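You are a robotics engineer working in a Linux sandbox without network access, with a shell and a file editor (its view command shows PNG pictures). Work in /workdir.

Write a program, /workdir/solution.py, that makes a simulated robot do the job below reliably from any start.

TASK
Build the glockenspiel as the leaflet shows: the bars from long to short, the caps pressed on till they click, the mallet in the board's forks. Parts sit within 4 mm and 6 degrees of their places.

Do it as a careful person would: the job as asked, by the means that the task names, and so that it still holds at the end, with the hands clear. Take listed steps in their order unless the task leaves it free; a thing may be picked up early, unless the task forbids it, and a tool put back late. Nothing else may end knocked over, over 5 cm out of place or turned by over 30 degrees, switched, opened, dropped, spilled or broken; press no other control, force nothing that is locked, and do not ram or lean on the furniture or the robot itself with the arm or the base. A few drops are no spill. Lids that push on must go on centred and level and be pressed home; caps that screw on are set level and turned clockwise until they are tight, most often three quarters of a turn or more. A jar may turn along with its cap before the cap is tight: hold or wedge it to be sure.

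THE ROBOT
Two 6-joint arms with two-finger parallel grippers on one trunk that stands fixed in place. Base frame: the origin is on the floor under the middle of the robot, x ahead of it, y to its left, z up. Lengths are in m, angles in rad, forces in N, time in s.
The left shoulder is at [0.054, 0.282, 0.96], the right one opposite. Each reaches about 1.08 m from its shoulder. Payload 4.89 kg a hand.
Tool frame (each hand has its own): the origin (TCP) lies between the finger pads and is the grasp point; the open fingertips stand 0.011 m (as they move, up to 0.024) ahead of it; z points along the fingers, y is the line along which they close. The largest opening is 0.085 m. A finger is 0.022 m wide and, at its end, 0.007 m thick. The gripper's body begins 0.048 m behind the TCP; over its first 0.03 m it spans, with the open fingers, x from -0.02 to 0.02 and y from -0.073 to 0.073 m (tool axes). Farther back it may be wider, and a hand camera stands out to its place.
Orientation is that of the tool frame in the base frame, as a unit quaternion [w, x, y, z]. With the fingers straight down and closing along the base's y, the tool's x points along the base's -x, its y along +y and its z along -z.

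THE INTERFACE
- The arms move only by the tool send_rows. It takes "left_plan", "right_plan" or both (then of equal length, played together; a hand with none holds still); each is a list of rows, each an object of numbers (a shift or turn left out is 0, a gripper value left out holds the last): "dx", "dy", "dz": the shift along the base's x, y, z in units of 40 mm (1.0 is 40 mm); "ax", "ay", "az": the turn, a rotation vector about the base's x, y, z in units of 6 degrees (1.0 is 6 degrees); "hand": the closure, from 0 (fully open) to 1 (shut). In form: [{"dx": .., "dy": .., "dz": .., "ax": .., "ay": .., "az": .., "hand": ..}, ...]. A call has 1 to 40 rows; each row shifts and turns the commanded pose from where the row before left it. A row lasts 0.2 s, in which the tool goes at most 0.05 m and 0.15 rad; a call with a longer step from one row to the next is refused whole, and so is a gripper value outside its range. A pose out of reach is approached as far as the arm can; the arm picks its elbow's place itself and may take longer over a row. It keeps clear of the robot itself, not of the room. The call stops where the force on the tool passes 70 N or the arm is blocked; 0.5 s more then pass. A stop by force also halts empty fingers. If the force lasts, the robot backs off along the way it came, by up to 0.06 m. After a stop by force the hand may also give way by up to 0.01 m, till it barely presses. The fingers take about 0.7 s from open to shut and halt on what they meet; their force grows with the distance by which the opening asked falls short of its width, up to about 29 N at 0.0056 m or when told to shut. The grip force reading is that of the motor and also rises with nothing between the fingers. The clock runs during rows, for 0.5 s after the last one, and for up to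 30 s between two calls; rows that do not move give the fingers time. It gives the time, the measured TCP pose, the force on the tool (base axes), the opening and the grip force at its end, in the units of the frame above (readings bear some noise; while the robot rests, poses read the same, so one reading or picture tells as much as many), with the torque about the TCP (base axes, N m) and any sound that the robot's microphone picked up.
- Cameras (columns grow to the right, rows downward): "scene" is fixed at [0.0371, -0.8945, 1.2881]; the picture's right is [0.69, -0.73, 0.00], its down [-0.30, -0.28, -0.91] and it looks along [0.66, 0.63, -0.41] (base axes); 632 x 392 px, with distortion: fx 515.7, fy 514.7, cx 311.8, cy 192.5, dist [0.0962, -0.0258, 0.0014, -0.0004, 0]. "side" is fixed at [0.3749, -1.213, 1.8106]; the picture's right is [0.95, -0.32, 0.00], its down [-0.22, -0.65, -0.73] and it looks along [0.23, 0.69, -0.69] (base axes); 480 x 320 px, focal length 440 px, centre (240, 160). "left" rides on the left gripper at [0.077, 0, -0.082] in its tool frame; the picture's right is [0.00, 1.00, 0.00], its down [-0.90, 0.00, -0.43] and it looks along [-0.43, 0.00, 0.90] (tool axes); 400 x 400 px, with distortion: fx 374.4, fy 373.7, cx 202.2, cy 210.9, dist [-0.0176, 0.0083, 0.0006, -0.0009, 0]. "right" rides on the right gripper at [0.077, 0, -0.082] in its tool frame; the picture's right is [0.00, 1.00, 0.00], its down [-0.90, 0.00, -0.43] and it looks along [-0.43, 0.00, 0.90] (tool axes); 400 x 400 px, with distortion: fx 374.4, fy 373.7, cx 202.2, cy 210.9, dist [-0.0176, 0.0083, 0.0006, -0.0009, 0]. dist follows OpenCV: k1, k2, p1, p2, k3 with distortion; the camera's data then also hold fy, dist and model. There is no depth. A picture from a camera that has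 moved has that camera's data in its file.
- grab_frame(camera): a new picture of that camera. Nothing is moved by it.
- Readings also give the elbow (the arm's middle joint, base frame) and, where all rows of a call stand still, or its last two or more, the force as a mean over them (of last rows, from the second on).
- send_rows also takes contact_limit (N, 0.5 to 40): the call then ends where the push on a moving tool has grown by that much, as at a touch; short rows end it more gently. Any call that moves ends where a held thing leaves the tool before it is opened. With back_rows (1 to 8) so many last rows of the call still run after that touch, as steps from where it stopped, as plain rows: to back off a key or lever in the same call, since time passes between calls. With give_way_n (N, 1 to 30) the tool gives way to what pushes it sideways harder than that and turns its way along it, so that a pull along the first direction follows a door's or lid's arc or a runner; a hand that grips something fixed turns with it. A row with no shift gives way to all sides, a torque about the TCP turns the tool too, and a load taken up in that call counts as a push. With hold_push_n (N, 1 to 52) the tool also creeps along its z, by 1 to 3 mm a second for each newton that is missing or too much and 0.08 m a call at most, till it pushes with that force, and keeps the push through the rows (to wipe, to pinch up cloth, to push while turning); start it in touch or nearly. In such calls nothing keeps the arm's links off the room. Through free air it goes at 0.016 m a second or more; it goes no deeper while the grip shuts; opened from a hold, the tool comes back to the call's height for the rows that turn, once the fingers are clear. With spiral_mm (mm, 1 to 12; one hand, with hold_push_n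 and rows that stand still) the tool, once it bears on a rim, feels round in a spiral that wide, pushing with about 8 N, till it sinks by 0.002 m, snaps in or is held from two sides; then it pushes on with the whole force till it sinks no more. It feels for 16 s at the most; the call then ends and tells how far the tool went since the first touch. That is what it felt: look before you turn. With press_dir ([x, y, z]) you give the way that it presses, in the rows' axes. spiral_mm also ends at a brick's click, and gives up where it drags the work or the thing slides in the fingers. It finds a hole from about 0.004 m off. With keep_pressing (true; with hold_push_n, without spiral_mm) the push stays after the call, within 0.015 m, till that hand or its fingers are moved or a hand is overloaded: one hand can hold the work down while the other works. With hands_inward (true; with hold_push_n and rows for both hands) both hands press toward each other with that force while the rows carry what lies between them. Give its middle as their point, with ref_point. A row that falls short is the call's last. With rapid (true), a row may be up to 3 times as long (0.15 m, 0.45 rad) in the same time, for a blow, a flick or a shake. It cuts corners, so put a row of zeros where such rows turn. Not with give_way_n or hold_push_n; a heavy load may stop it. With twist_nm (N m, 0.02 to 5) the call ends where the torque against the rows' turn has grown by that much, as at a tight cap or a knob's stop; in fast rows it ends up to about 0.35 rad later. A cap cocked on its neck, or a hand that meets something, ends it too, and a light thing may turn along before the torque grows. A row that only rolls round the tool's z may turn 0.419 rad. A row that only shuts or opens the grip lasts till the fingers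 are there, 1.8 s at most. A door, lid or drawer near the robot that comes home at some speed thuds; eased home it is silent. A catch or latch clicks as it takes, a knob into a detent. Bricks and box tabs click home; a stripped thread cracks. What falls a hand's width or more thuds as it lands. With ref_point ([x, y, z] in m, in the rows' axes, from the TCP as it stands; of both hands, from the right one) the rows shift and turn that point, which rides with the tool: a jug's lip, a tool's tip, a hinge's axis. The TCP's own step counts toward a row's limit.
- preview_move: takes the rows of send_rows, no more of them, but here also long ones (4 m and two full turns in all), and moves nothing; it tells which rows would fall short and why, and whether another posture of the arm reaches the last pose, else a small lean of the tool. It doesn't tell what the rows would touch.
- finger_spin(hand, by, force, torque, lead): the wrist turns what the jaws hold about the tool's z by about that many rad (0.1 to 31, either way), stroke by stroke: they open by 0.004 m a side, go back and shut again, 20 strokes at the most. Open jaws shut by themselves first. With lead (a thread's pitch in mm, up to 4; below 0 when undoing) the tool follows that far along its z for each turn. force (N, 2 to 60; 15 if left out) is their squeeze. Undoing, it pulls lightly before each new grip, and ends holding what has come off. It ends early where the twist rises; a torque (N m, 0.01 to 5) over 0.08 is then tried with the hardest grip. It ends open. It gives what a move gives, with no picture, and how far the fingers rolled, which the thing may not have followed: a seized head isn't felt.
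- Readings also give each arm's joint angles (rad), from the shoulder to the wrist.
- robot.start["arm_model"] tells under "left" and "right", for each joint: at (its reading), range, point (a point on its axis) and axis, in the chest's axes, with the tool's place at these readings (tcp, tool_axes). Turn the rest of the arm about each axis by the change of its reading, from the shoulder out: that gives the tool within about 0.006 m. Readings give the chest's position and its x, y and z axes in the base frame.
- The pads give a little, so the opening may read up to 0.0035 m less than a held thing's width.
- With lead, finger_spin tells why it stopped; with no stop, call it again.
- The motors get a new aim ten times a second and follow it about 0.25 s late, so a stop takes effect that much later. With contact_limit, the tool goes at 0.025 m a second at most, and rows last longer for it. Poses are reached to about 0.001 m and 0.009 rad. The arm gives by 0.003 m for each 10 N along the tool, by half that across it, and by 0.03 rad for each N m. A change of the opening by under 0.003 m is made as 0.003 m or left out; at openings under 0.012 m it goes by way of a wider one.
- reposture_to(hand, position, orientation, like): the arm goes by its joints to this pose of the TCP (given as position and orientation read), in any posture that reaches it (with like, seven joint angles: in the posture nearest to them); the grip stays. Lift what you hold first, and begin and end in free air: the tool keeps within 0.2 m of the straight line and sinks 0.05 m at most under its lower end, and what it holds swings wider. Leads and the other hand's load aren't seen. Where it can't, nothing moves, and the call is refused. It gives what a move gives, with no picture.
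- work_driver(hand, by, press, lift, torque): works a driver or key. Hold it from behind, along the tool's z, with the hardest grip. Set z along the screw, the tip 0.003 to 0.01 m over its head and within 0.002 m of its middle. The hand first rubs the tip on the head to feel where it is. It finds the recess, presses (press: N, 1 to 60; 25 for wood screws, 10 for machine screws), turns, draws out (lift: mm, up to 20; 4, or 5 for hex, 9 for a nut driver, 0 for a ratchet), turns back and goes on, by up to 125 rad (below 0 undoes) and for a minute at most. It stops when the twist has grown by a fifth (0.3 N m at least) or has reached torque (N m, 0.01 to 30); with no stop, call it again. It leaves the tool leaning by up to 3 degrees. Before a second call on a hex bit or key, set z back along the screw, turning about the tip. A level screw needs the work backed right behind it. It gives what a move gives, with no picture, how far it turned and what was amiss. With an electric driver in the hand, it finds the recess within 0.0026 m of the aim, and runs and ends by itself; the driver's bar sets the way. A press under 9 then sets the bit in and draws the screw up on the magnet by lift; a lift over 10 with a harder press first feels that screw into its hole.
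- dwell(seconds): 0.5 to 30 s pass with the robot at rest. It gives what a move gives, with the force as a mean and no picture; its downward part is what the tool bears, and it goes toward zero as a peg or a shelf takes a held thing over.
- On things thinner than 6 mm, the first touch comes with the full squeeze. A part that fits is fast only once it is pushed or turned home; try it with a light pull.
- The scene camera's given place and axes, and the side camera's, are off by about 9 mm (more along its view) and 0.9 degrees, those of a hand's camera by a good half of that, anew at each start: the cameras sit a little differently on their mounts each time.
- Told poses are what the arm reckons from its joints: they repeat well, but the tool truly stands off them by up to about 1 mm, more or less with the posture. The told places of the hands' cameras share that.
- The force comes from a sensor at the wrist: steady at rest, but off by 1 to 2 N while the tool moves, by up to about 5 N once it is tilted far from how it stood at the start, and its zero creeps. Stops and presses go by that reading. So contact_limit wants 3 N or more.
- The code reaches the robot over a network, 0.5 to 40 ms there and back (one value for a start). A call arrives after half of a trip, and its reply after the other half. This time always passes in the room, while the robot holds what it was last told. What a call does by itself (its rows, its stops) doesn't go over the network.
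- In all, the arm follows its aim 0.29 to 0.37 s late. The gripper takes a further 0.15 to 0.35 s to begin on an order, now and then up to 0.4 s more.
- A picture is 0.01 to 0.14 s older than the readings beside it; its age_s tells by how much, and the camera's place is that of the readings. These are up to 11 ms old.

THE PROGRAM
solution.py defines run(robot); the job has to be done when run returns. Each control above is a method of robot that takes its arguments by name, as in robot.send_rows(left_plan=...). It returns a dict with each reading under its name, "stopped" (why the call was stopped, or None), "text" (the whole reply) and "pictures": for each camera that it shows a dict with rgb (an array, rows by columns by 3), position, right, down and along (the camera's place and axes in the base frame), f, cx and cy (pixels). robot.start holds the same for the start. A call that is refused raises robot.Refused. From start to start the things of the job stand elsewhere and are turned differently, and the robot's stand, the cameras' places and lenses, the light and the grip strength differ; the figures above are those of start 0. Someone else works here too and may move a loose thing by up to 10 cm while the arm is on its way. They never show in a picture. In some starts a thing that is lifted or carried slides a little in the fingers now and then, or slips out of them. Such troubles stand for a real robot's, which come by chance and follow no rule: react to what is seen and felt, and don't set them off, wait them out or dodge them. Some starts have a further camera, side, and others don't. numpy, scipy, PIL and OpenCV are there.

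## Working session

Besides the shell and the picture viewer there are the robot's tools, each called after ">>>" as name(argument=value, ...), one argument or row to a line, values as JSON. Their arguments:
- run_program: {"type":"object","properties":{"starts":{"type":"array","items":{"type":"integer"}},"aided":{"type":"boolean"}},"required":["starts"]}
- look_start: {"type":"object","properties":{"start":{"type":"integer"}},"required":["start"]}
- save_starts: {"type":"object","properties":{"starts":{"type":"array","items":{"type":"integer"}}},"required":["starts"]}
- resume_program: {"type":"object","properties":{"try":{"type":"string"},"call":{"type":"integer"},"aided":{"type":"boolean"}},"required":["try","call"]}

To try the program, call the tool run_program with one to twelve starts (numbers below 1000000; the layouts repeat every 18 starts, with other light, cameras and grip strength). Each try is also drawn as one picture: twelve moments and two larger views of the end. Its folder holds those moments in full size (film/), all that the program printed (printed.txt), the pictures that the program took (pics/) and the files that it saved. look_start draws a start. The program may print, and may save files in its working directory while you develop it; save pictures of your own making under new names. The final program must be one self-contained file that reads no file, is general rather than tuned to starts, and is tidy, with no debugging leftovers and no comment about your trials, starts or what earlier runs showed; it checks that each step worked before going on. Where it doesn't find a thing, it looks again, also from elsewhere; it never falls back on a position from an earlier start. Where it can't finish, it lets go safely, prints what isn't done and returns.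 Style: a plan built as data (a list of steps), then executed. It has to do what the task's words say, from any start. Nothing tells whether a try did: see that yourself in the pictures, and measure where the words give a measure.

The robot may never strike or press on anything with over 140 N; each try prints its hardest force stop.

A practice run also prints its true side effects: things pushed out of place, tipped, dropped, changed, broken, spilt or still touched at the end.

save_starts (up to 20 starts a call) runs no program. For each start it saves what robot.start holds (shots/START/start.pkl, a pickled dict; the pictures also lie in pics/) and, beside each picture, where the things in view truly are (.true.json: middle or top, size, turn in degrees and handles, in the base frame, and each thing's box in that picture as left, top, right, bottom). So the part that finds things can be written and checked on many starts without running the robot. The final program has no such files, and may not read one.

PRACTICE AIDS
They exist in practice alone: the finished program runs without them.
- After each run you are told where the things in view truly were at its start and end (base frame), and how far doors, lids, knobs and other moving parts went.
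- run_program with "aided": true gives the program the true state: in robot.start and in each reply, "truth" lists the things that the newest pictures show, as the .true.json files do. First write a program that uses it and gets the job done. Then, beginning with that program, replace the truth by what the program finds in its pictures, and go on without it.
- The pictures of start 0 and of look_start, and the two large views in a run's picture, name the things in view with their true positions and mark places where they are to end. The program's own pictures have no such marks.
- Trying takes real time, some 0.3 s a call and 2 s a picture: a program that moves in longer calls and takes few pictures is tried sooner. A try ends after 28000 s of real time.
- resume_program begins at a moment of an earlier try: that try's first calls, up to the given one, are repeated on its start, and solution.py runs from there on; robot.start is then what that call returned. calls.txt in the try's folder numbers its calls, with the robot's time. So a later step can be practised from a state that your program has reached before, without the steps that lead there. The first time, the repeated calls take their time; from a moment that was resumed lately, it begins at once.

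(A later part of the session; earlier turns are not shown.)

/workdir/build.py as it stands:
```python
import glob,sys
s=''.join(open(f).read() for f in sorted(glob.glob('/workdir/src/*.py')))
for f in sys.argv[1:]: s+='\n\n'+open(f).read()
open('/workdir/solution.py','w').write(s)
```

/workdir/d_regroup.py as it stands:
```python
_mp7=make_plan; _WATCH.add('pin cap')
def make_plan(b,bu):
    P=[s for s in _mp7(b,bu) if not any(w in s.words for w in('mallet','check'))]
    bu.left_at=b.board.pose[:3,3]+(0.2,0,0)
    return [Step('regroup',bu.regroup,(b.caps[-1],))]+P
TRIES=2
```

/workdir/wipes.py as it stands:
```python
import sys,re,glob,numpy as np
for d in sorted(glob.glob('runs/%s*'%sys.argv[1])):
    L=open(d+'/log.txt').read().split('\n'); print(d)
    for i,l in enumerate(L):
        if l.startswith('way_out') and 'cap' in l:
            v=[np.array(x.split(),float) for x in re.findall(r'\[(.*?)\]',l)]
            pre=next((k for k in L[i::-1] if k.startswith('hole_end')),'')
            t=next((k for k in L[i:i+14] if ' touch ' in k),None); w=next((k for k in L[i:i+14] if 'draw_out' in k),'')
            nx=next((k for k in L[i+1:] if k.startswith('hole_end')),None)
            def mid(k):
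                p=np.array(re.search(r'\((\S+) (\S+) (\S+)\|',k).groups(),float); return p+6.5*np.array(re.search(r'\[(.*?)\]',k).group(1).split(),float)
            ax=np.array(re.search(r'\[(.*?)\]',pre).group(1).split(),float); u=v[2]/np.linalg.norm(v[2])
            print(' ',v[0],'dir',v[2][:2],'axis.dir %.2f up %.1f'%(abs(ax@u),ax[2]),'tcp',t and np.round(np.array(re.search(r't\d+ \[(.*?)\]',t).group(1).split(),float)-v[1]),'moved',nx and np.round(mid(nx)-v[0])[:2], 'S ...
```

```bash
cd /workdir && cat src/f_turning.py src/h_build.py
```

```text
# ---------------------------------------------------------------- turning a part that lies wrong
# It is taken at one lean of the tool and laid down at another; the difference turns it. Each pair of leans
# has its cost. A shifting only moves it to where the arm gets at it better.

CAP_LEANS = [(-55, 35, 0), (35, -55, 5), (-45, 35, 10), (-40, 35, 20), (30, -45, 25)]
CAP_SHIFTS = {0: (0, -4, 4, -8, 8), 15: (1, -4, 6, -8), 30: (3, -1, 7), 40: (3, 1)}  # by lean: where on the pads (mm)
RAIL_LEANS = [(8, -65, 0), (0, -68, 15)]
BAR_LEANS = [(25, -75, 5), (35, -65, 0), (-35, 65, 10), (-45, 55, 10)]
SHIFT_BITES = [(5, 0), (2.2, 15), (0.5, 40)]  # how much deeper than needed the pads reach (mm), and the cost
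# The piece of the table that has to be free for it.
CLEARINGS = {"cap": mm((-20, 20), (-20, 20), (0, 20)), "rail": mm((-152, 152), (-15, 15), (0, 30)),
             "bar": mm((-110, 100), (-20, 20), (0, 30)), "mallet": mm((-115, 115), (-20, 20), (0, 30))}


@dataclass
class Turning:
    """Its cost, the width between the pads, the tool's pose at the part, and its path in a clearing's frame."""
    cost: float
    width: float
    pick: np.ndarray
    path: list
    may_turn: bool = False


def touching_down(tool, load, x=0.0):
    """The tool, shifted to have the lowest edge of a box that it holds on the ground, at this x."""
    frame, box = load
    points = apply(tool @ frame, corners(box))
    return shifted(tool, (x, 0, -MM) - points[points[:, 2].argsort()[:2]].mean(0))


def cap_turnings(cap):
    """A cap is turned by about a quarter turn toward upright, or else shifted."""
    top = cap.pose[:3, 2]
    along = np.arctan2(top[1], top[0])
    ways = [(first, second, first / 11, cost) for first, second, cost in CAP_LEANS]
    ways += [(lean, lean, x, 200 + lean / 2 + 8 * abs(x - xs[0])) for lean, xs in CAP_SHIFTS.items() for x in xs]
    for first, second, x, cost in ways:
        lean = first * DEG
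        depth = (5.3 * MM - PAD_HALF * abs(np.sin(lean)) + x * MM * np.sin(lean)) / np.cos(lean)
        point = (x * MM, 0, tip_reach(cap.hold.width) - depth)
        drop = over(with_point_at(stance(0, second * DEG), point, CAP_MIDDLE), 1.5 * MM)
        for turn in cap.hold.turns if top[2] < -0.9 or first == second else HALF_TURNS:
            pick = with_point_at(stance(along + turn, lean), point, cap.middle)
            if (drop @ inverse(pick) @ cap.pose)[2, 2] > top[2] - 0.3:
                yield Turning(cost + 100 * abs(np.sin(2 * turn)) * np.hypot(*top[:2]), cap.hold.width, pick, [drop])


def rail_turnings(rail):
    """A rail on its side is taken by two of its pins, and turned so far that it settles upright."""
    ground = rail.pose @ inverse(ON_ITS_SIDE)
    pins = Hold(*mm(PIN_XS[1] - PIN_XS[0] + 4, 0, 16, 7))
    for (first, second, cost), pair in product(RAIL_LEANS, (0, -1, 1, -2, 2)):
        grip = grip_pose(pins, first * DEG, 0, 0, np.pi / 2, 0)
        front = apply(grip, [(x, 0, tip_reach(pins.width)) for x in (-PAD_HALF, PAD_HALF)])[:, 1].max()
        pick = ground @ shifted(grip, (pair * BAR_PITCH * MM, -1.3 * MM - front, 0))
        drop = touching_down(stance(np.pi / 2, second * DEG), rail.room(inverse(pick) @ rail.pose)[0])
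        yield Turning(cost + 15 * abs(pair), pins.width, pick, [over(drop, 1.5 * MM)])


def bar_turnings(bar):
    """A bar is taken by one end and set on the other, leaning over; it then swivels between the pads till it lies."""
    half = bar.boxes[0][0, 1]
    for (first, second, cost), turn in product(BAR_LEANS, HALF_TURNS):
        way, reach = np.sign(first), 2 * half - 15 * MM
        pivot = np.array([way * (half - reach), 0, BAR_TOP / 2 * MM])
        grip = grip_pose(bar.hold, first * DEG, 0, pivot[0], 0, 0)
        pick, point = turned(bar.pose, turn) @ grip, apply(inverse(grip), pivot)
        touch = touching_down(stance(0, second * DEG), bar.room(inverse(grip))[0], -way * 0.1)
        foot = apply(touch, point) * (1, 1, 0)
        path = [with_point_at(stance(0, second * DEG * (1 - share)), point,
                              foot + reach * np.array([way * np.sin(share * np.pi / 2), 0, np.cos(share * np.pi / 2)]))
                for share in np.arange(1, 7) / 6]
        yield Turning(cost, bar.hold.width, pick, [touch] + [over(tool, 3 * MM) for tool in path])


def shiftings(part):
    """A long part is taken crosswise, anywhere along it, and laid down as nearly flat as the hand can."""
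    box, others, along = part.boxes[0], part.room()[1:], part.pose[:3, 0]
    axis, across = pose(part.middle), unit(np.cross(UP, along))
    axis[:3, :3] = np.c_[along, across, np.cross(along, across)]
    steps, least_bite = np.ptp(box[0]) // (BAR_PITCH * MM), box[2, 1] - part.hold.shallowest
    period = 2 * np.pi if part.kind == "bar" else np.pi / 2  # the roll from one side that it may rest on to the next
    for turn, cant in product(HALF_TURNS, np.arange(-48, 49, 6) * DEG):
        frame = turned(axis, turn) @ pose(turn=(cant, 0, 0))
        lie = inverse(frame) @ part.pose
        _, y, z = apply(lie, corners(box)).T
        pinched = min(z[y > y.max() - 3 * MM].max(), z[y < y.min() + 3 * MM].max())
        roll = (np.arctan2(-lie[1, 2], lie[2, 2]) + period / 2) % period - period / 2
        for (bite, more), lean in product(SHIFT_BITES, np.array([0, 15, 30, -15]) * DEG):
            hold = Hold(np.ptp(y), pinched - least_bite - bite * MM, z.max(), pinched)
            cost = 200 + more + (abs(lean) + abs(cant)) / DEG + 100 * abs(np.sin(2 * roll))
            grip = grip_pose(hold, lean, 0, 0, 0, -np.inf)
            rest = pose(turn=(np.clip(-roll, -45 * DEG, 45 * DEG), 0, 0))
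            drop = over(rest @ grip, 1.5 * MM, part.room(inverse(grip) @ lie) + hand_room(hold.width + RELEASE_SPARE))
            for offset in np.arange(-steps, steps + 1) * BAR_PITCH / 2 * MM:
                pick = frame @ shifted(grip, (offset, 0, 0))
                if not others or gaps(carried(pick, hand_room(hold.width)), others).min() > MM:
                    yield Turning(cost + 0.4 * abs(offset) / MM, hold.width, pick, [shifted(drop, (offset, 0, 0))],
                                  may_turn=True)


def turnings_of(part):
    if part.kind == "cap":
        yield from cap_turnings(part)
        return
    if part.face_down:
        yield from bar_turnings(part)
    if part.kind == "rail" and part.fallen(part.pose):
        yield from rail_turnings(part)
    yield from shiftings(part)


def plan_turning(part, clearings, arms, room):
    """The easiest grasp that turns the part in one of the clearings (cost and frame); None if there is none."""
    turnings = sorted(turnings_of(part), key=lambda turning: turning.cost)
    best_cost, best = np.inf, None
    for turning, arm, spare in product(turnings, arms, SPARES):
        opening, held = turning.width + spare, inverse(turning.pick) @ part.pose
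        cost = turning.cost + strain(arm, turning.pick) + wariness(arm, turning.pick) + (SPARES[0] - spare) / MM
        if cost >= best_cost or pinches(turning.pick, turning.width, room):
            continue
        cost += crowding(turning.pick, opening, room)
        top = (turning.path[-1] @ held)[:3, 2]
        for more, frame in clearings if cost < best_cost else []:
            path = [frame @ tool for tool in turning.path]
            total = cost + more + 40 * (np.hypot(*top[:2]) + frame[:3, :3] @ top @ heading(arm.bearing(frame[:3, 3])))
            if total < best_cost and (total := total + max(strain(arm, path[end]) for end in (0, -1))) < best_cost:
                total += max(crowding(tool, turning.width + RELEASE_SPARE, room) for tool in path)
                if total < best_cost:
                    best_cost = total
                    best = Grasp(part, arm, held, turning.width, opening, path=path, may_turn=turning.may_turn)
    return best


def way_out(part, room):
    """The place for the fingertips, and their level shift from there, that best free a hemmed-in part.

    A cap is wiped along by its top, the way it rolls if it lies; a long part is pushed slantwise by one end.
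    """
    def freedom(way):
        place, shift = way
        boxes = [(shifted(part.pose, share * shift), part.boxes[0]) for share in (0.15, 0.3, 0.6, 1)]
        boxes += [(level(place + share * shift), mm((-12, 12), (-12, 12), (1, 50))) for share in (0, 1)]
        return np.clip(gaps(boxes, around).min(1), -20 * MM, (15 * MM,) * 4 + (0, 0)) @ (4, 3, 2, 1, 20, 3)

    foot = apply(part.pose, corners(part.boxes[0]))[:, 2].min()
    around = [(frame, box) for frame, box in room if apply(frame, corners(box))[:, 2].max() > foot + 2.5 * MM]
    if part.kind == "cap":
        top = part.pose[:3, 2]
        yaws = part.hold.turns if abs(top[2]) > 0.9 else np.arctan2(top[0], -top[1]) + np.array(HALF_TURNS)
        ways = [(part.middle + CAP_MIDDLE, 32 * MM * heading(yaw)) for yaw in yaws]
    else:
        under, reach = np.r_[part.pose[:2, 3], foot], 16 * MM - part.boxes[0][0, 0]
        ways = [(under - reach * heading(yaw), 55 * MM * heading(yaw + slant * DEG))
                for yaw in yaw_of(part.pose) + np.array(HALF_TURNS) for slant in (-25, 25)]
    return max(ways, key=freedom)


# ---------------------------------------------------------------- building

POISE = 22 * MM
TOUCH, HEAVIEST = 5.0, 4.0
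FEEL_PUSH, CAP_PUSH = 12.0, 52.0
DOWN = [0, 0, -1]
# Shifts to try where a part won't go on: first along it, where the camera tells its place least well.
NUDGES = [mm(x, y, 0) for x, y in ((0, 0), (0, 0), (1.5, 0), (-1.5, 0), (0, 1.5), (0, -1.5))]
# Where, from its seat, the camera first looks for a part over whose seat little of the instrument shows.
FIRST_SIGHTS = {"rail": mm(-PEG_X, 0, 0), "mallet": mm(60, 45, 0)}
HELD_SLACKS = {"rail": slack((2, 0.7, 0.7), (0.5, 1.5, 0.5)), "bar": slack((3, 0.7, 1.5), (1.5, 3, 0.7)),
               "cap": slack((3, 0.7, 0.4), (1, 2, 0.01)), "mallet": slack((3, 0.4, 2), (0.01, 3, 0.3))}


def sits_right(part, fit):
    most = slack((3, 2.5, 4), (90, 2.6, 1.6)) if part.kind == "mallet" else slack((3, 3, 3), (4, 3, 4))
    return bool(fit.good(0.65 if part.kind == "bar" else 0.5, 10) and np.all(np.abs(fit.off) < most))


class Builder:
    """Takes the parts and fits them, one at a time."""

    def __init__(self, bench):
        self.bench = bench
        self.grasp = None
        self.taken_from = None  # the pose that the last part had when it was taken
        self.left_at = None  # the place where it left the hand

    # ------------------------------------------------------------ taking a part

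    def easiest_grasp(self, part):
        """A grasp for the part, or None; of the caps, which are all alike, for the nearest upright one."""
        bench, goal = self.bench, self.bench.goal(part)
        alike = [cap for cap in bench.loose_caps if bench.stands_upright(cap)] if part.kind == "cap" else [part]
        for place in sorted((other.pose for other in alike), key=lambda place: apart(place[:3, 3], goal[:3, 3])):
            other = next(other for other in bench.parts if other.pose is place)
            other.pose, part.pose = part.pose, place
            if grasp := plan_grasp(part, goal, bench.arms, bench.room(without=part)):
                return grasp
        return None

    def turning_grasp(self, part):
        bench = self.bench
        return plan_turning(part, bench.clearings(part), bench.arms, bench.room(without=part))

    def homing_grasp(self, part):
        """A grasp that lays a part back where it first lay, which leaves more ways to hold it; or None."""
        bench, home = self.bench, part.rack_pose
        if home is None or apart(home[:3, 3], part.pose[:3, 3]) < 5 * MM:
            return None
        if grasp := plan_grasp(part, home, bench.arms, bench.room(without=part)):
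            grasp.path = [turned(home, grasp.seat_turn) @ inverse(grasp.held)]
        return grasp

    def choose(self, part):
        """A grasp that seats the part if there is one, or else one that lays it down better; or None."""
        if part.kind == "cap":
            if not (grasp := self.easiest_grasp(part)):
                self.retrieve(part)
            return grasp or self.easiest_grasp(part)
        if part.pose is None or part.handled and not self.bench.look_round(part):
            self.bench.search(part, self.left_at)
        lies_right = not part.face_down and tilt_of(part.pose) < 25 * DEG
        return lies_right and (self.easiest_grasp(part) or self.homing_grasp(part)) or self.turning_grasp(part)

    def approach(self, grasp):
        arm, part = grasp.arm, grasp.part
        part.pose = turned(part.pose, grasp.pick_turn)
        arm.misses.append(part.pose @ inverse(grasp.held))
        self.bench.travel(arm, self.bench.aloft(arm.misses[-1]), opening=grasp.opening)
        arm.misses.pop()

    def pick(self, part):
        """Take the part in hand, turning it first if it lies wrong."""
        for _ in range(7):
            if not (grasp := self.choose(part)):
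                self.draw_out(part)
                continue
            self.approach(grasp)
            view = grasp.arm.look()
            if not self.bench.confirm(part, view):
                continue
            in_doubt = part.kind == "bar" and part.handled and part.flips < 2 and not grasp.path
            if in_doubt and not shows_letter(part.pose, view):
                part.face_down = True
                continue
            self.grab(grasp)
            if not grasp.path:
                return self.see_held()
            self.turn_over()
        raise Trouble(f"the {part.name} can't be got to lie right")

    def grab(self, grasp):
        """Go down on the part from above, shut the fingers on it, and feel that it comes up alone."""
        arm, part = grasp.arm, grasp.part
        tool = part.pose @ inverse(grasp.held)
        self.bench.forget_stand(part)
        arm.misses.append(tool)
        arm.move(withdrawn(tool, 30 * MM))
        unladen = arm.burden
        if arm.move(tool, contact_limit=TOUCH) and np.linalg.norm((arm.tool - tool)[:3, 3]) > 2.5 * MM:
            raise Trouble(f"the fingers met something on their way to the {part.name}")
        arm.grip(0.0)
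        grasp.held = inverse(arm.tool) @ part.pose
        self.grasp, self.taken_from = grasp, part.pose
        part.pose, part.handled, part.face_down = None, True, False
        if not self.holding():
            self.release()
            raise Trouble(f"the fingers didn't shut on the {part.name}")
        arm.move(raised(tool, 12 * MM), pace=0.3)
        if arm.burden - unladen > HEAVIEST or not self.holding():
            arm.move(tool, pace=0.3, contact_limit=TOUCH)
            self.release()
            raise Trouble(f"the {part.name} didn't come up as it should")
        arm.misses.pop()

    def holding(self):
        grasp = self.grasp
        return (2 * MM if grasp.may_turn else grasp.width - 4.5 * MM) < grasp.arm.opening < grasp.width + 3 * MM

    def see_held(self):
        """Measure how the part lies in the hand; gives the view, less what the part hides."""
        grasp, part = self.grasp, self.grasp.part
        if not self.holding():
            raise Trouble(f"the {part.name} isn't in the hand")
        view = grasp.arm.look()
        stayed, slid = (measure(part.outline, grasp.pose, HELD_SLACKS[part.kind], [view], reaches)
                        for reaches in (NARROW, (24, *WIDE)))
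        fit = slid if slid.support > stayed.support + 0.04 and slid.found > stayed.found else stayed
        if fit.good(0.7, 7):
            grasp.held = inverse(grasp.arm.tool) @ fit.pose
        elif part.kind in ("rail", "bar"):  # a cap may not show on a dark ground, nor a ball behind the fingers
            raise Trouble(f"the {part.name} doesn't lie in the hand as it should")
        return view.behind(part.room(grasp.pose))

    # ------------------------------------------------------------ seating it

    def seat(self, height=0.0):
        """The pose that the held part has when it is this high over its seat."""
        grasp = self.grasp
        return raised(turned(self.bench.goal(grasp.part), grasp.seat_turn) @ pose(grasp.nudge), height)

    def miss(self, height):
        """How far the held part's corners are from where they would be this high over its seat: aside, and up."""
        ends = corners(self.grasp.part.boxes[0])
        off = apply(self.grasp.pose, ends) - apply(self.seat(height), ends)
        return apart(off, 0).max(), np.abs(off[:, 2]).max()

    def align(self):
        """Bring the held part right over its seat, measuring both in the same pictures."""
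        bench, grasp, arm = self.bench, self.grasp, self.grasp.arm
        first = self.seat(50 * MM) @ inverse(grasp.held)
        if grasp.part.kind in FIRST_SIGHTS:
            aim = apply(self.seat(), FIRST_SIGHTS[grasp.part.kind])
            first = shifted(first, aim - apply(first @ arm.mount, (0, -0.04, 0.24)))
        bench.travel(arm, bench.aloft(first, grasp.load), grasp.load)
        views = []
        for _ in range(4):
            views = views[:1] + [self.see_held()]
            if not bench.track(views):
                raise Trouble("the board isn't where it was")
            aside, up = self.miss(POISE)
            if aside < 0.9 * MM and up < 3 * MM:
                return
            target = self.seat(POISE) @ inverse(grasp.held)
            if aside > 10 * MM:
                bench.travel(arm, raised(target, 25 * MM), grasp.load)
            arm.settle(target, apply(grasp.held, corners(grasp.part.boxes[0])))

    def lower(self):
        """Lower the held part onto its pegs or pins; tells whether it went on."""
        grasp, arm, drop = self.grasp, self.grasp.arm, DROPS[self.grasp.part.kind]
        arm.move(raised(arm.tool, self.seat(drop)[2, 3] - grasp.pose[2, 3]), contact_limit=TOUCH)
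        if grasp.part.kind == "cap":
            if self.miss(0)[1] > 6 * MM:
                arm.send([{}] * 6, hold_push_n=FEEL_PUSH, press_dir=DOWN, spiral_mm=3)
                self.bench.track([self.see_held()])
            aside, up = self.miss(0)
            return arm.snapped or (self.holding() and aside < 4.5 * MM and up < 6 * MM)
        self.see_held()
        aside, up = self.miss(drop)
        return aside < 2.5 * MM + apart(grasp.nudge, 0) and up < 4 * MM

    def release(self):
        """Open the fingers a little and draw them up."""
        arm = self.grasp.arm
        arm.grip(max(self.grasp.width, arm.opening, 8 * MM) + RELEASE_SPARE)
        self.grasp, self.left_at = None, self.grasp.pose[:3, 3]
        arm.move(withdrawn(arm.tool, 50 * MM), pace=0.4)

    def inspect(self, part, arm):
        """Tells whether the part is seen on its seat: from where the hand is, or else from round about."""
        bench, goal = self.bench, self.bench.goal(part)
        views = [arm.look()]
        for looks in ([], SEAT_LOOKS):
            part.pose, part.fitted = goal, True
            fits = bench.track(views + bench.tour(arm, looks, goal[:3, 3]), doubted=[part])
            if fits and sits_right(part, fits[part]):
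                return True
        part.pose, part.fitted = None, False
        return False

    def fit(self, part):
        if part.fitted:
            return
        self.pick(part)
        for arm in self.bench.arms:
            arm.snapped = False
        arm = self.grasp.arm
        for self.grasp.nudge in NUDGES:
            self.align()
            if self.lower():
                break
        else:
            raise Trouble(f"the {part.name} won't go on")
        self.release()
        if not self.inspect(part, arm):
            raise Trouble(f"the {part.name} doesn't sit right")

    def touch(self, place, part):
        """Set the shut fingertips of one hand down on a place on or by the part; gives that arm."""
        arm, tool = plan_press(place, self.bench.ready_arms(), self.bench.room(without=part))
        self.bench.travel(arm, raised(tool, 15 * MM), opening=0.0)
        arm.move(raised(tool, -5 * MM), contact_limit=TOUCH)
        return arm

    def press(self, cap):
        """Press a cap home. It has to have clicked by then, since it was taken."""
        self.fit(cap)
        arm = self.touch(cap.middle + CAP_MIDDLE, cap)
        arm.send([{}] * 8, hold_push_n=CAP_PUSH, press_dir=DOWN)
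        arm.move(raised(arm.tool, 40 * MM), pace=0.5)
        if not any(arm.snapped for arm in self.bench.arms):
            raise Trouble(f"the {cap.name} didn't click")

    def review(self):
        """Look over the whole instrument; the rails, now covered, are judged by the bars on them."""
        bench, centre = self.bench, self.bench.board.pose[:3, 3] + BARS_TOP * MM * UP
        shown = [part for part in bench.parts if part.kind != "rail"]
        views = bench.tour(bench.nearer_arm(centre), SEAT_LOOKS, centre)
        fits = bench.track(views, doubted=shown)
        amiss = [part.name for part in shown if not (fits and sits_right(part, fits[part]))]
        if amiss:
            raise Trouble("not seen in place: " + ", ".join(amiss))

    # ------------------------------------------------------------ after a mishap

    def retrieve(self, cap):
        """Find a cap, and work on it till it stands on its hole where it can be taken."""
        bench = self.bench
        for _ in range(7):
            if cap.pose is None or not bench.examine(cap):
                bench.search(cap, self.left_at)
            if bench.stands_upright(cap) and plan_grasp(cap, bench.goal(cap), bench.arms, bench.room(without=cap)):
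                return
            if grasp := self.turning_grasp(cap):
                self.approach(grasp)
                self.grab(grasp)
                self.turn_over()
            else:
                self.draw_out(cap)
        raise Trouble("a fallen cap couldn't be stood up")

    def turn_over(self):
        """Lay the held part down along its grasp's path. Only a cap is taken to stay where it is put."""
        grasp, arm = self.grasp, self.grasp.arm
        touch, *sweep = grasp.path
        arm.move(raised(arm.tool, touch[2, 3] - arm.table + 30 * MM), pace=0.4)
        self.set_down(touch, *sweep)
        grasp.part.flips += bool(sweep)
        if grasp.part.kind != "cap":
            grasp.part.pose = None

    def draw_out(self, part):
        """Wipe or push a part that the fingers can't get round out into the open."""
        place, shift = way_out(part, self.bench.room(without=part))
        arm = self.touch(place, part)
        self.bench.forget_stand(part)
        self.left_at, part.pose, part.handled = part.middle + shift, None, True
        height, limit = (-2 * MM, 4 * TOUCH) if part.kind == "cap" else (2 * MM, TOUCH)
        arm.move(raised(arm.tool, height), shifted(arm.tool, shift + height * UP), contact_limit=limit)
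        arm.move(raised(arm.tool, 40 * MM), pace=0.4)

    def regroup(self, part=None):
        """Find everything anew, and see to the caps that don't stand where they stood.

        A part that left the hand near its seat is looked for there first.
        """
        bench = self.bench
        if part and part.handled and apart(self.left_at, bench.goal(part)[:3, 3]) < 80 * MM:
            self.inspect(part, bench.nearer_arm(self.left_at))
        bench.take_stock()
        for cap in bench.loose_caps:
            if part in bench.caps and not bench.stands_upright(cap):
                try:
                    self.retrieve(cap)
                except Trouble as trouble:
                    print(f"Leaving a cap for later: {trouble}.")
                    self.put_back()

    def set_down(self, tool, *sweep):
        arm = self.grasp.arm
        self.bench.travel(arm, raised(tool, 25 * MM), self.grasp.load)
        arm.move(tool, contact_limit=TOUCH)
        if sweep:
            arm.move(*sweep, pace=0.25, contact_limit=5 * TOUCH)
        self.grasp.part.pose = self.grasp.pose
        self.release()

    def put_back(self):
        """Set down what the hand still holds where it was taken from."""
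        if self.grasp and self.grasp.arm.opening > 2 * MM:
            self.set_down(raised(self.taken_from @ inverse(self.grasp.held), -2 * MM))
        elif self.grasp:
            self.grasp, self.left_at = None, self.grasp.arm.tool[:3, 3]


# ---------------------------------------------------------------- the plan

TRIES = 7


@dataclass
class Step:
    """What is to be done, the action that does and checks it, and what goes before another try."""
    words: str
    action: callable
    subject: tuple = ()
    afresh: callable = None


def make_plan(bench, builder):
    plan = [Step("find the board", bench.find_board)]
    plan += [Step(f"calibrate the {arm.side} camera", bench.calibrate, (arm,)) for arm in bench.arms]
    plan += [Step("find the leaflet", bench.find_leaflet), Step("find the parts", bench.find_parts)]
    for part in bench.parts:
        plan.append(Step(f"fit the {part.name}", builder.fit, (part,), builder.regroup))
        if part.kind == "cap":
            plan.append(Step(f"press the {part.name} home", builder.press, (part,), builder.regroup))
    return plan + [Step("check the instrument", builder.review, (), builder.regroup)]


def carry_out(step, builder):
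    """Tells whether the step worked, at once or at a later try."""
    for attempt in range(TRIES):
        try:
            builder.put_back()
            if attempt and step.afresh:
                step.afresh(*step.subject)
            step.action(*step.subject)
            return True
        except (Trouble, builder.bench.robot.Refused) as trouble:
            print(f"Trying to {step.words}: {trouble}.")
    return False


def run(robot):
    bench = Bench(robot)
    builder = Builder(bench)
    plan = make_plan(bench, builder)
    while plan and carry_out(plan[0], builder):
        plan.pop(0)
    if plan:
        print("Not done:", "; ".join(step.words for step in plan))
    carry_out(Step("clear the hands", bench.park_all), builder)
```

```bash
cd /workdir && grep -n "STEP\|DROP" runs/055_start228/log.txt | tail -12; grep -n "STEP\|DROP" runs/055_start231/log.txt | tail -22;  grep -n "STEP\|DROP" runs/055_start232/log.txt | tail -22; python3 mkresume.py 055_start228 "fit the purple bar's cap" 4 d_regroup.py
```

```text
2561:STEP fit the green bar's cap after #961
2576:DROP #973 green bar's cap [-100.   -1.]
2712:STEP press the green bar's cap home after #1064
2717:STEP fit the teal bar's cap after #1068
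2731:DROP #1079 teal bar's cap [-16.  77.]
2854:STEP press the teal bar's cap home after #1147
2859:STEP fit the blue bar's cap after #1151
2875:DROP #1162 blue bar's cap [-111.  104.]
3495:STEP press the blue bar's cap home after #1423
3500:STEP fit the purple bar's cap after #1427
3514:DROP #1438 purple bar's cap [-30.  95.]
9255:STEP clear the hands after #3808
834:STEP press the red bar's cap home after #375
839:STEP fit the orange bar's cap after #379
1074:STEP press the orange bar's cap home after #501
1079:STEP fit the yellow bar's cap after #505
1096:DROP #517 yellow bar's cap [ 83. -13.]
1481:STEP press the yellow bar's cap home after #693
1486:STEP fit the green bar's cap after #697
1503:DROP #709 green bar's cap [92. 12.]
1839:STEP press the green bar's cap home after #867
1844:STEP fit the teal bar's cap after #871
1859:DROP #883 teal bar's cap [100.  49.]
1994:STEP press the teal bar's cap home after #973
1999:STEP fit the blue bar's cap after #977
2017:DROP #989 blue bar's cap [94. 39.]
2288:STEP press the blue bar's cap home after #1145
2293:STEP fit the purple bar's cap after #1149
2308:DROP #1161 purple bar's cap [129.  43.]
2481:STEP press the purple bar's cap home after #1267
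2486:STEP fit the pink bar's cap after #1271
2720:DROP #1405 pink bar's cap [136.  26.]
2914:STEP press the pink bar's cap home after #1506
2919:STEP clear the hands after #1510
1081:STEP press the red bar's cap home after #460
1087:STEP fit the orange bar's cap after #465
1566:STEP press the orange bar's cap home after #693
1571:STEP fit the yellow bar's cap after #697
1588:DROP #709 yellow bar's cap [-45.  58.]
1760:STEP press the yellow bar's cap home after #812
1766:STEP fit the green bar's cap after #817
1782:DROP #829 green bar's cap [119. -17.]
2073:STEP press the green bar's cap home after #969
2078:STEP fit the teal bar's cap after #973
2092:DROP #984 teal bar's cap [154.  44.]
2413:STEP press the teal bar's cap home after #1161
2418:STEP fit the blue bar's cap after #1165
2434:DROP #1176 blue bar's cap [102.  20.]
2579:STEP press the blue bar's cap home after #1262
2584:STEP fit the purple bar's cap after #1266
2598:DROP #1277 purple bar's cap [120.  71.]
2766:STEP press the purple bar's cap home after #1386
2771:STEP fit the pink bar's cap after #1390
2785:DROP #1401 pink bar's cap [142.  26.]
2880:STEP press the pink bar's cap home after #1457
2885:STEP clear the hands after #1461
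055_start228 call 1427
```

```bash
cd /workdir && grep -n "STEP\|DROP\|TROUBLE" runs/055_start228/log.txt | sed -n '20,62p' | cut -c1-110; echo; grep -n "TROUBLE" runs/055_start231/log.txt | cut -c1-100; echo; grep -n "TROUBLE" runs/055_start232/log.txt | cut -c1-100
```

```text
1183:TROUBLE #359 (let go)
1869:TROUBLE #607 the pink bar's cap is nowhere to be seen
1898:STEP press the red bar's cap home after #624
1903:STEP fit the orange bar's cap after #628
1919:DROP #639 orange bar's cap [-113.   61.]
1920:TROUBLE #639 (let go)
2389:STEP press the orange bar's cap home after #866
2394:STEP fit the yellow bar's cap after #870
2410:DROP #881 yellow bar's cap [-130.   93.]
2411:TROUBLE #881 (let go)
2556:STEP press the yellow bar's cap home after #957
2561:STEP fit the green bar's cap after #961
2576:DROP #973 green bar's cap [-100.   -1.]
2577:TROUBLE #973 (let go)
2712:STEP press the green bar's cap home after #1064
2717:STEP fit the teal bar's cap after #1068
2731:DROP #1079 teal bar's cap [-16.  77.]
2732:TROUBLE #1079 (let go)
2822:TROUBLE #1127 it slipped out of the fingers
2854:STEP press the teal bar's cap home after #1147
2859:STEP fit the blue bar's cap after #1151
2875:DROP #1162 blue bar's cap [-111.  104.]
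2876:TROUBLE #1162 (let go)
3466:TROUBLE #1406 there is no room for the fingertips
3495:STEP press the blue bar's cap home after #1423
3500:STEP fit the purple bar's cap after #1427
3514:DROP #1438 purple bar's cap [-30.  95.]
3515:TROUBLE #1438 (let go)
3732:TROUBLE #1516 there is no room for the fingertips
4242:TROUBLE #1739 the pink bar's cap is nowhere to be seen
4254:TROUBLE #1746 there is no room for the fingertips
4317:TROUBLE #1779 there is no room for the fingertips
4489:TROUBLE #1826 there is no room for the fingertips
4983:TROUBLE #2029 the purple bar's cap is nowhere to be seen
5673:TROUBLE #2315 the purple bar's cap is nowhere to be seen
5946:TROUBLE #2431 the pink bar's cap is nowhere to be seen
6164:TROUBLE #2531 the purple bar's cap is nowhere to be seen
6697:TROUBLE #2759 the purple bar's cap is nowhere to be seen
7003:TROUBLE #2885 the pink bar's cap is nowhere to be seen
7245:TROUBLE #2989 the purple bar's cap is nowhere to be seen
7827:TROUBLE #3233 the purple bar's cap is nowhere to be seen
8130:TROUBLE #3353 the pink bar's cap is nowhere to be seen
8399:TROUBLE #3469 the purple bar's cap is nowhere to be seen

624:TROUBLE #282 (let go)
799:TROUBLE #355 there is no room for the fingertips
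852:TROUBLE #389 it slipped out of the fingers
1041:TROUBLE #483 there is no room for the fingertips
1097:TROUBLE #517 (let go)
1436:TROUBLE #669 there is no room for the fingertips
1504:TROUBLE #709 (let go)
1804:TROUBLE #847 there is no room for the fingertips
1860:TROUBLE #883 (let go)
1923:TROUBLE #929 it slipped out of the fingers
2018:TROUBLE #989 (let go)
2260:TROUBLE #1129 there is no room for the fingertips
2309:TROUBLE #1161 (let go)
2447:TROUBLE #1248 there is no room for the fingertips
2497:TROUBLE #1277 there is no room for the fingertips
2721:TROUBLE #1405 (let go)

572:TROUBLE #248 it slipped out of the fingers
817:TROUBLE #311 (let go)
1051:TROUBLE #442 a fallen cap couldn't be stood up
1100:TROUBLE #475 it slipped out of the fingers
1536:TROUBLE #675 a fallen cap couldn't be stood up
1589:TROUBLE #709 (let go)
1783:TROUBLE #829 (let go)
2042:TROUBLE #950 a fallen cap couldn't be stood up
2093:TROUBLE #984 (let go)
2435:TROUBLE #1176 (let go)
2549:TROUBLE #1244 it slipped out of the fingers
2599:TROUBLE #1277 (let go)
2786:TROUBLE #1401 (let go)
```

>>> resume_program(
  try="055_start228",
  call=1427,
  aided=true,
)

```text
start 228: the program ran to its end; ended at 3608 s after 584 calls; force stops 0; side effects: none; picture: runs/058_start228/film.png
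truly, at the start (base frame, m): glockenspiel board middle [0.809, -0.048, 0.735], turned 95.0 degrees; red felted rail middle [0.753, -0.268, 0.739], turned 2.0 degrees; green felted rail middle [0.738, -0.308, 0.736], turned 2.0 degrees; red bar middle [0.655, 0.279, 0.734], turned -79.0 degrees; orange bar middle [0.846, 0.213, 0.734], turned -84.0 degrees; yellow bar middle [0.676, 0.171, 0.734], turned -79.0 degrees; green bar middle [0.834, 0.322, 0.734], turned -84.0 degrees; teal bar middle [0.852, 0.158, 0.734], turned -84.0 degrees; blue bar middle [0.644, 0.333, 0.734], turned -79.0 degrees; purple bar middle [0.84, 0.268, 0.734], turned -84.0 degrees; pink bar middle [0.665, 0.225, 0.734], turned -79.0 degrees; mallet middle [0.589, 0.005, 0.741], turned -91.0 degrees; pin cap middle [0.918, -0.404, 0.726], turned 25.0 degrees; pin cap middle [0.767, -0.402, 0.726], turned -8.0 degrees; pin cap middle [0.651, -0.447, 0.726], turned 152.0 degrees; pin cap middle [0.774, -0.364, 0.726], turned -13.0 degrees
truly, at the end (base frame, m): glockenspiel board middle [0.811, -0.048, 0.735], turned 95.0 degrees; red felted rail middle [0.756, -0.052, 0.748], turned 91.0 degrees; green felted rail middle [0.83, -0.047, 0.745], turned 98.0 degrees; red bar middle [0.801, -0.161, 0.753], turned -88.0 degrees; orange bar middle [0.8, -0.129, 0.753], turned -86.0 degrees; yellow bar middle [0.796, -0.097, 0.753], turned -86.0 degrees; green bar middle [0.794, -0.065, 0.753], turned -86.0 degrees; teal bar middle [0.791, -0.034, 0.753], turned -86.0 degrees; blue bar middle [0.788, -0.002, 0.753], turned -86.0 degrees; purple bar middle [0.786, 0.031, 0.753], turned -86.0 degrees; pink bar middle [0.783, 0.063, 0.753], turned -86.0 degrees; mallet middle [0.589, 0.005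, 0.741], turned -91.0 degrees; pin cap middle [0.756, -0.036, 0.763], turned 91.0 degrees; pin cap middle [0.757, -0.1, 0.763], turned 9.0 degrees; pin cap middle [0.753, 0.06, 0.763], turned 32.0 degrees; pin cap middle [0.759, -0.164, 0.763], turned -8.0 degrees
Leaving a cap for later: the pink bar's cap is nowhere to be seen.
Trying to fit the pink bar's cap: the pink bar's cap is nowhere to be seen.
```

```bash
cd /workdir && grep -n "STEP\|TROUBLE\|way_out\|turning\|examined" runs/058_start228/log.txt | cut -c1-170 | head -80; python3 wipes.py 058
```

```text
1:STEP regroup after #0
164:examined #72 (808.4 47.2 755.7|y0.0 t0.0) 0.38 False
201:examined #81 (666.9 172.5 719.1|y-0.0 t0.0) 0.60 False
227:examined #93 (823.0 340.0 719.1|y0.0 t0.0) 0.60 False
238:examined #105 (631.5 348.7 719.1|y-0.0 t0.0) 0.62 False
246:examined #112 (556.0 -541.7 719.7|y-0.0 t0.0) 0.47 False
293:examined #128 (762.5 14.2 755.7|y0.0 t0.0) 0.42 False
307:examined #134 (812.4 -17.9 755.6|y-0.0 t0.0) 0.38 False
321:examined #140 (774.1 -21.2 755.7|y-0.0 t0.0) 0.45 False
342:examined #149 (851.1 160.9 719.1|y0.0 t0.0) 0.55 False
353:examined #155 (683.4 175.3 719.1|y-0.0 t0.0) 0.61 False
375:examined #164 (544.4 -255.5 719.7|y-0.0 t0.0) 0.36 False
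391:examined #170 (735.1 -179.2 729.2|y0.0 t0.0) 0.77 False
405:examined #176 (545.6 -370.5 719.7|y-0.0 t0.0) 0.40 False
421:examined #186 (1076.3 -538.2 719.7|y-0.0 t0.0) 0.44 False
424:examined #188 (1128.4 -537.6 719.7|y-0.0 t0.0) 0.34 False
429:examined #192 (1042.9 -538.3 719.7|y0.0 t0.0) 0.51 False
434:examined #196 (927.3 -538.5 719.7|y0.0 t0.0) 0.40 False
446:examined #208 (455.8 -409.9 719.7|y0.0 t0.0) 0.33 False
447:TROUBLE #208 the pink bar's cap is nowhere to be seen
448:STEP fit the purple bar's cap after #208
478:STEP press the purple bar's cap home after #226
483:STEP fit the pink bar's cap after #230
581:examined #266 (827.1 -81.6 755.7|y-0.0 t0.0) 0.38 False
612:examined #275 (598.2 81.6 719.1|y-0.0 t0.0) 0.58 False
659:examined #295 (840.1 341.3 719.1|y-0.0 t0.0) 0.63 False
666:examined #302 (585.5 -541.7 719.7|y-0.0 t0.0) 0.48 False
684:examined #312 (762.0 45.9 755.7|y0.0 t0.0) 0.40 False
700:examined #318 (785.9 48.3 755.7|y0.0 t0.0) 0.43 False
722:examined #327 (834.4 315.3 719.1|y0.0 t0.0) 0.53 False
734:examined #333 (797.7 80.0 728.6|y-0.0 t0.0) 0.68 False
766:examined #346 (544.8 -155.4 719.7|y-0.0 t0.0) 0.43 False
784:TROUBLE #358 the pink bar's cap is nowhere to be seen
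856:examined #398 (811.3 51.6 755.1|y0.0 t0.0) 0.39 False
876:examined #404 (790.6 81.9 755.1|y0.0 t0.0) 0.52 False
915:examined #412 (778.7 -16.2 755.1|y0.0 t0.0) 0.45 False
941:examined #418 (764.7 14.2 755.1|y0.0 t0.0) 0.46 False
1044:examined #449 (826.4 -81.7 755.7|y-0.0 t0.0) 0.38 False
1061:examined #455 (767.0 -81.4 755.7|y0.0 t0.0) 0.38 False
1094:examined #464 (748.8 45.4 755.1|y-0.0 t0.0) 0.42 False
1114:examined #470 (666.7 172.4 719.1|y-0.0 t0.0) 0.57 False
1133:examined #476 (598.2 81.5 719.1|y-0.0 t0.0) 0.56 False
1152:examined #482 (699.9 102.1 719.1|y-0.0 t0.0) 0.59 False
1194:examined #495 (735.5 -179.1 729.2|y0.0 t0.0) 0.79 True
1195:turning NONE pink bar's cap (735.8 -178.4 742.2|y180.0 t180.0) 1088 0.5s
1196:way_out pink bar's cap [ 736. -178.  736.] [ 736. -178.  742.] [ -8. -31.   0.]
1240:examined #509 (738.2 -192.2 729.2|y-0.0 t0.0) 0.87 True
1241:turning NONE pink bar's cap (737.1 -198.9 735.7|y75.0 t90.0) 1088 0.5s
1242:way_out pink bar's cap [ 739. -193.  736.] [ 739. -193.  742.] [-31.   8.   0.]
1273:examined #521 (724.4 -189.6 729.2|y-0.0 t0.0) 0.92 True
1274:turning pink bar's cap (723.4 -196.3 735.7|y75.0 t90.0) [0.26 0.97 0.  ] right pick (721.7 -202.6 755.8|y-105.0 t140.0) drop (620.7 -391.3 746.6|y26.6 t140.0) (620.7
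1303:examined #540 (614.5 -394.1 727.0|y-74.9 t89.9) 0.90 True
1304:turning pink bar's cap (613.3 -394.7 726.2|y-150.0 t90.0) [-0.87 -0.5  -0.  ] right pick (598.5 -403.2 746.8|y-150.0 t145.0) drop (620.7 -375.6 743.9|y116.6 t125.0) 
1328:examined #558 (611.5 -357.9 726.4|y-63.2 t0.5) 1.00 True
1361:STEP press the pink bar's cap home after #578
1366:STEP clear the hands after #582
runs/058_start228
  [ 736. -178.  736.] dir [ -8. -31.] axis.dir 0.00 up -1.0 tcp [  1. -16.  24.] moved [  3. -15.] 
  [ 739. -193.  736.] dir [-31.   8.] axis.dir 0.01 up 0.0 tcp [ 0.  0. 24.] moved [-14.   3.] 
```

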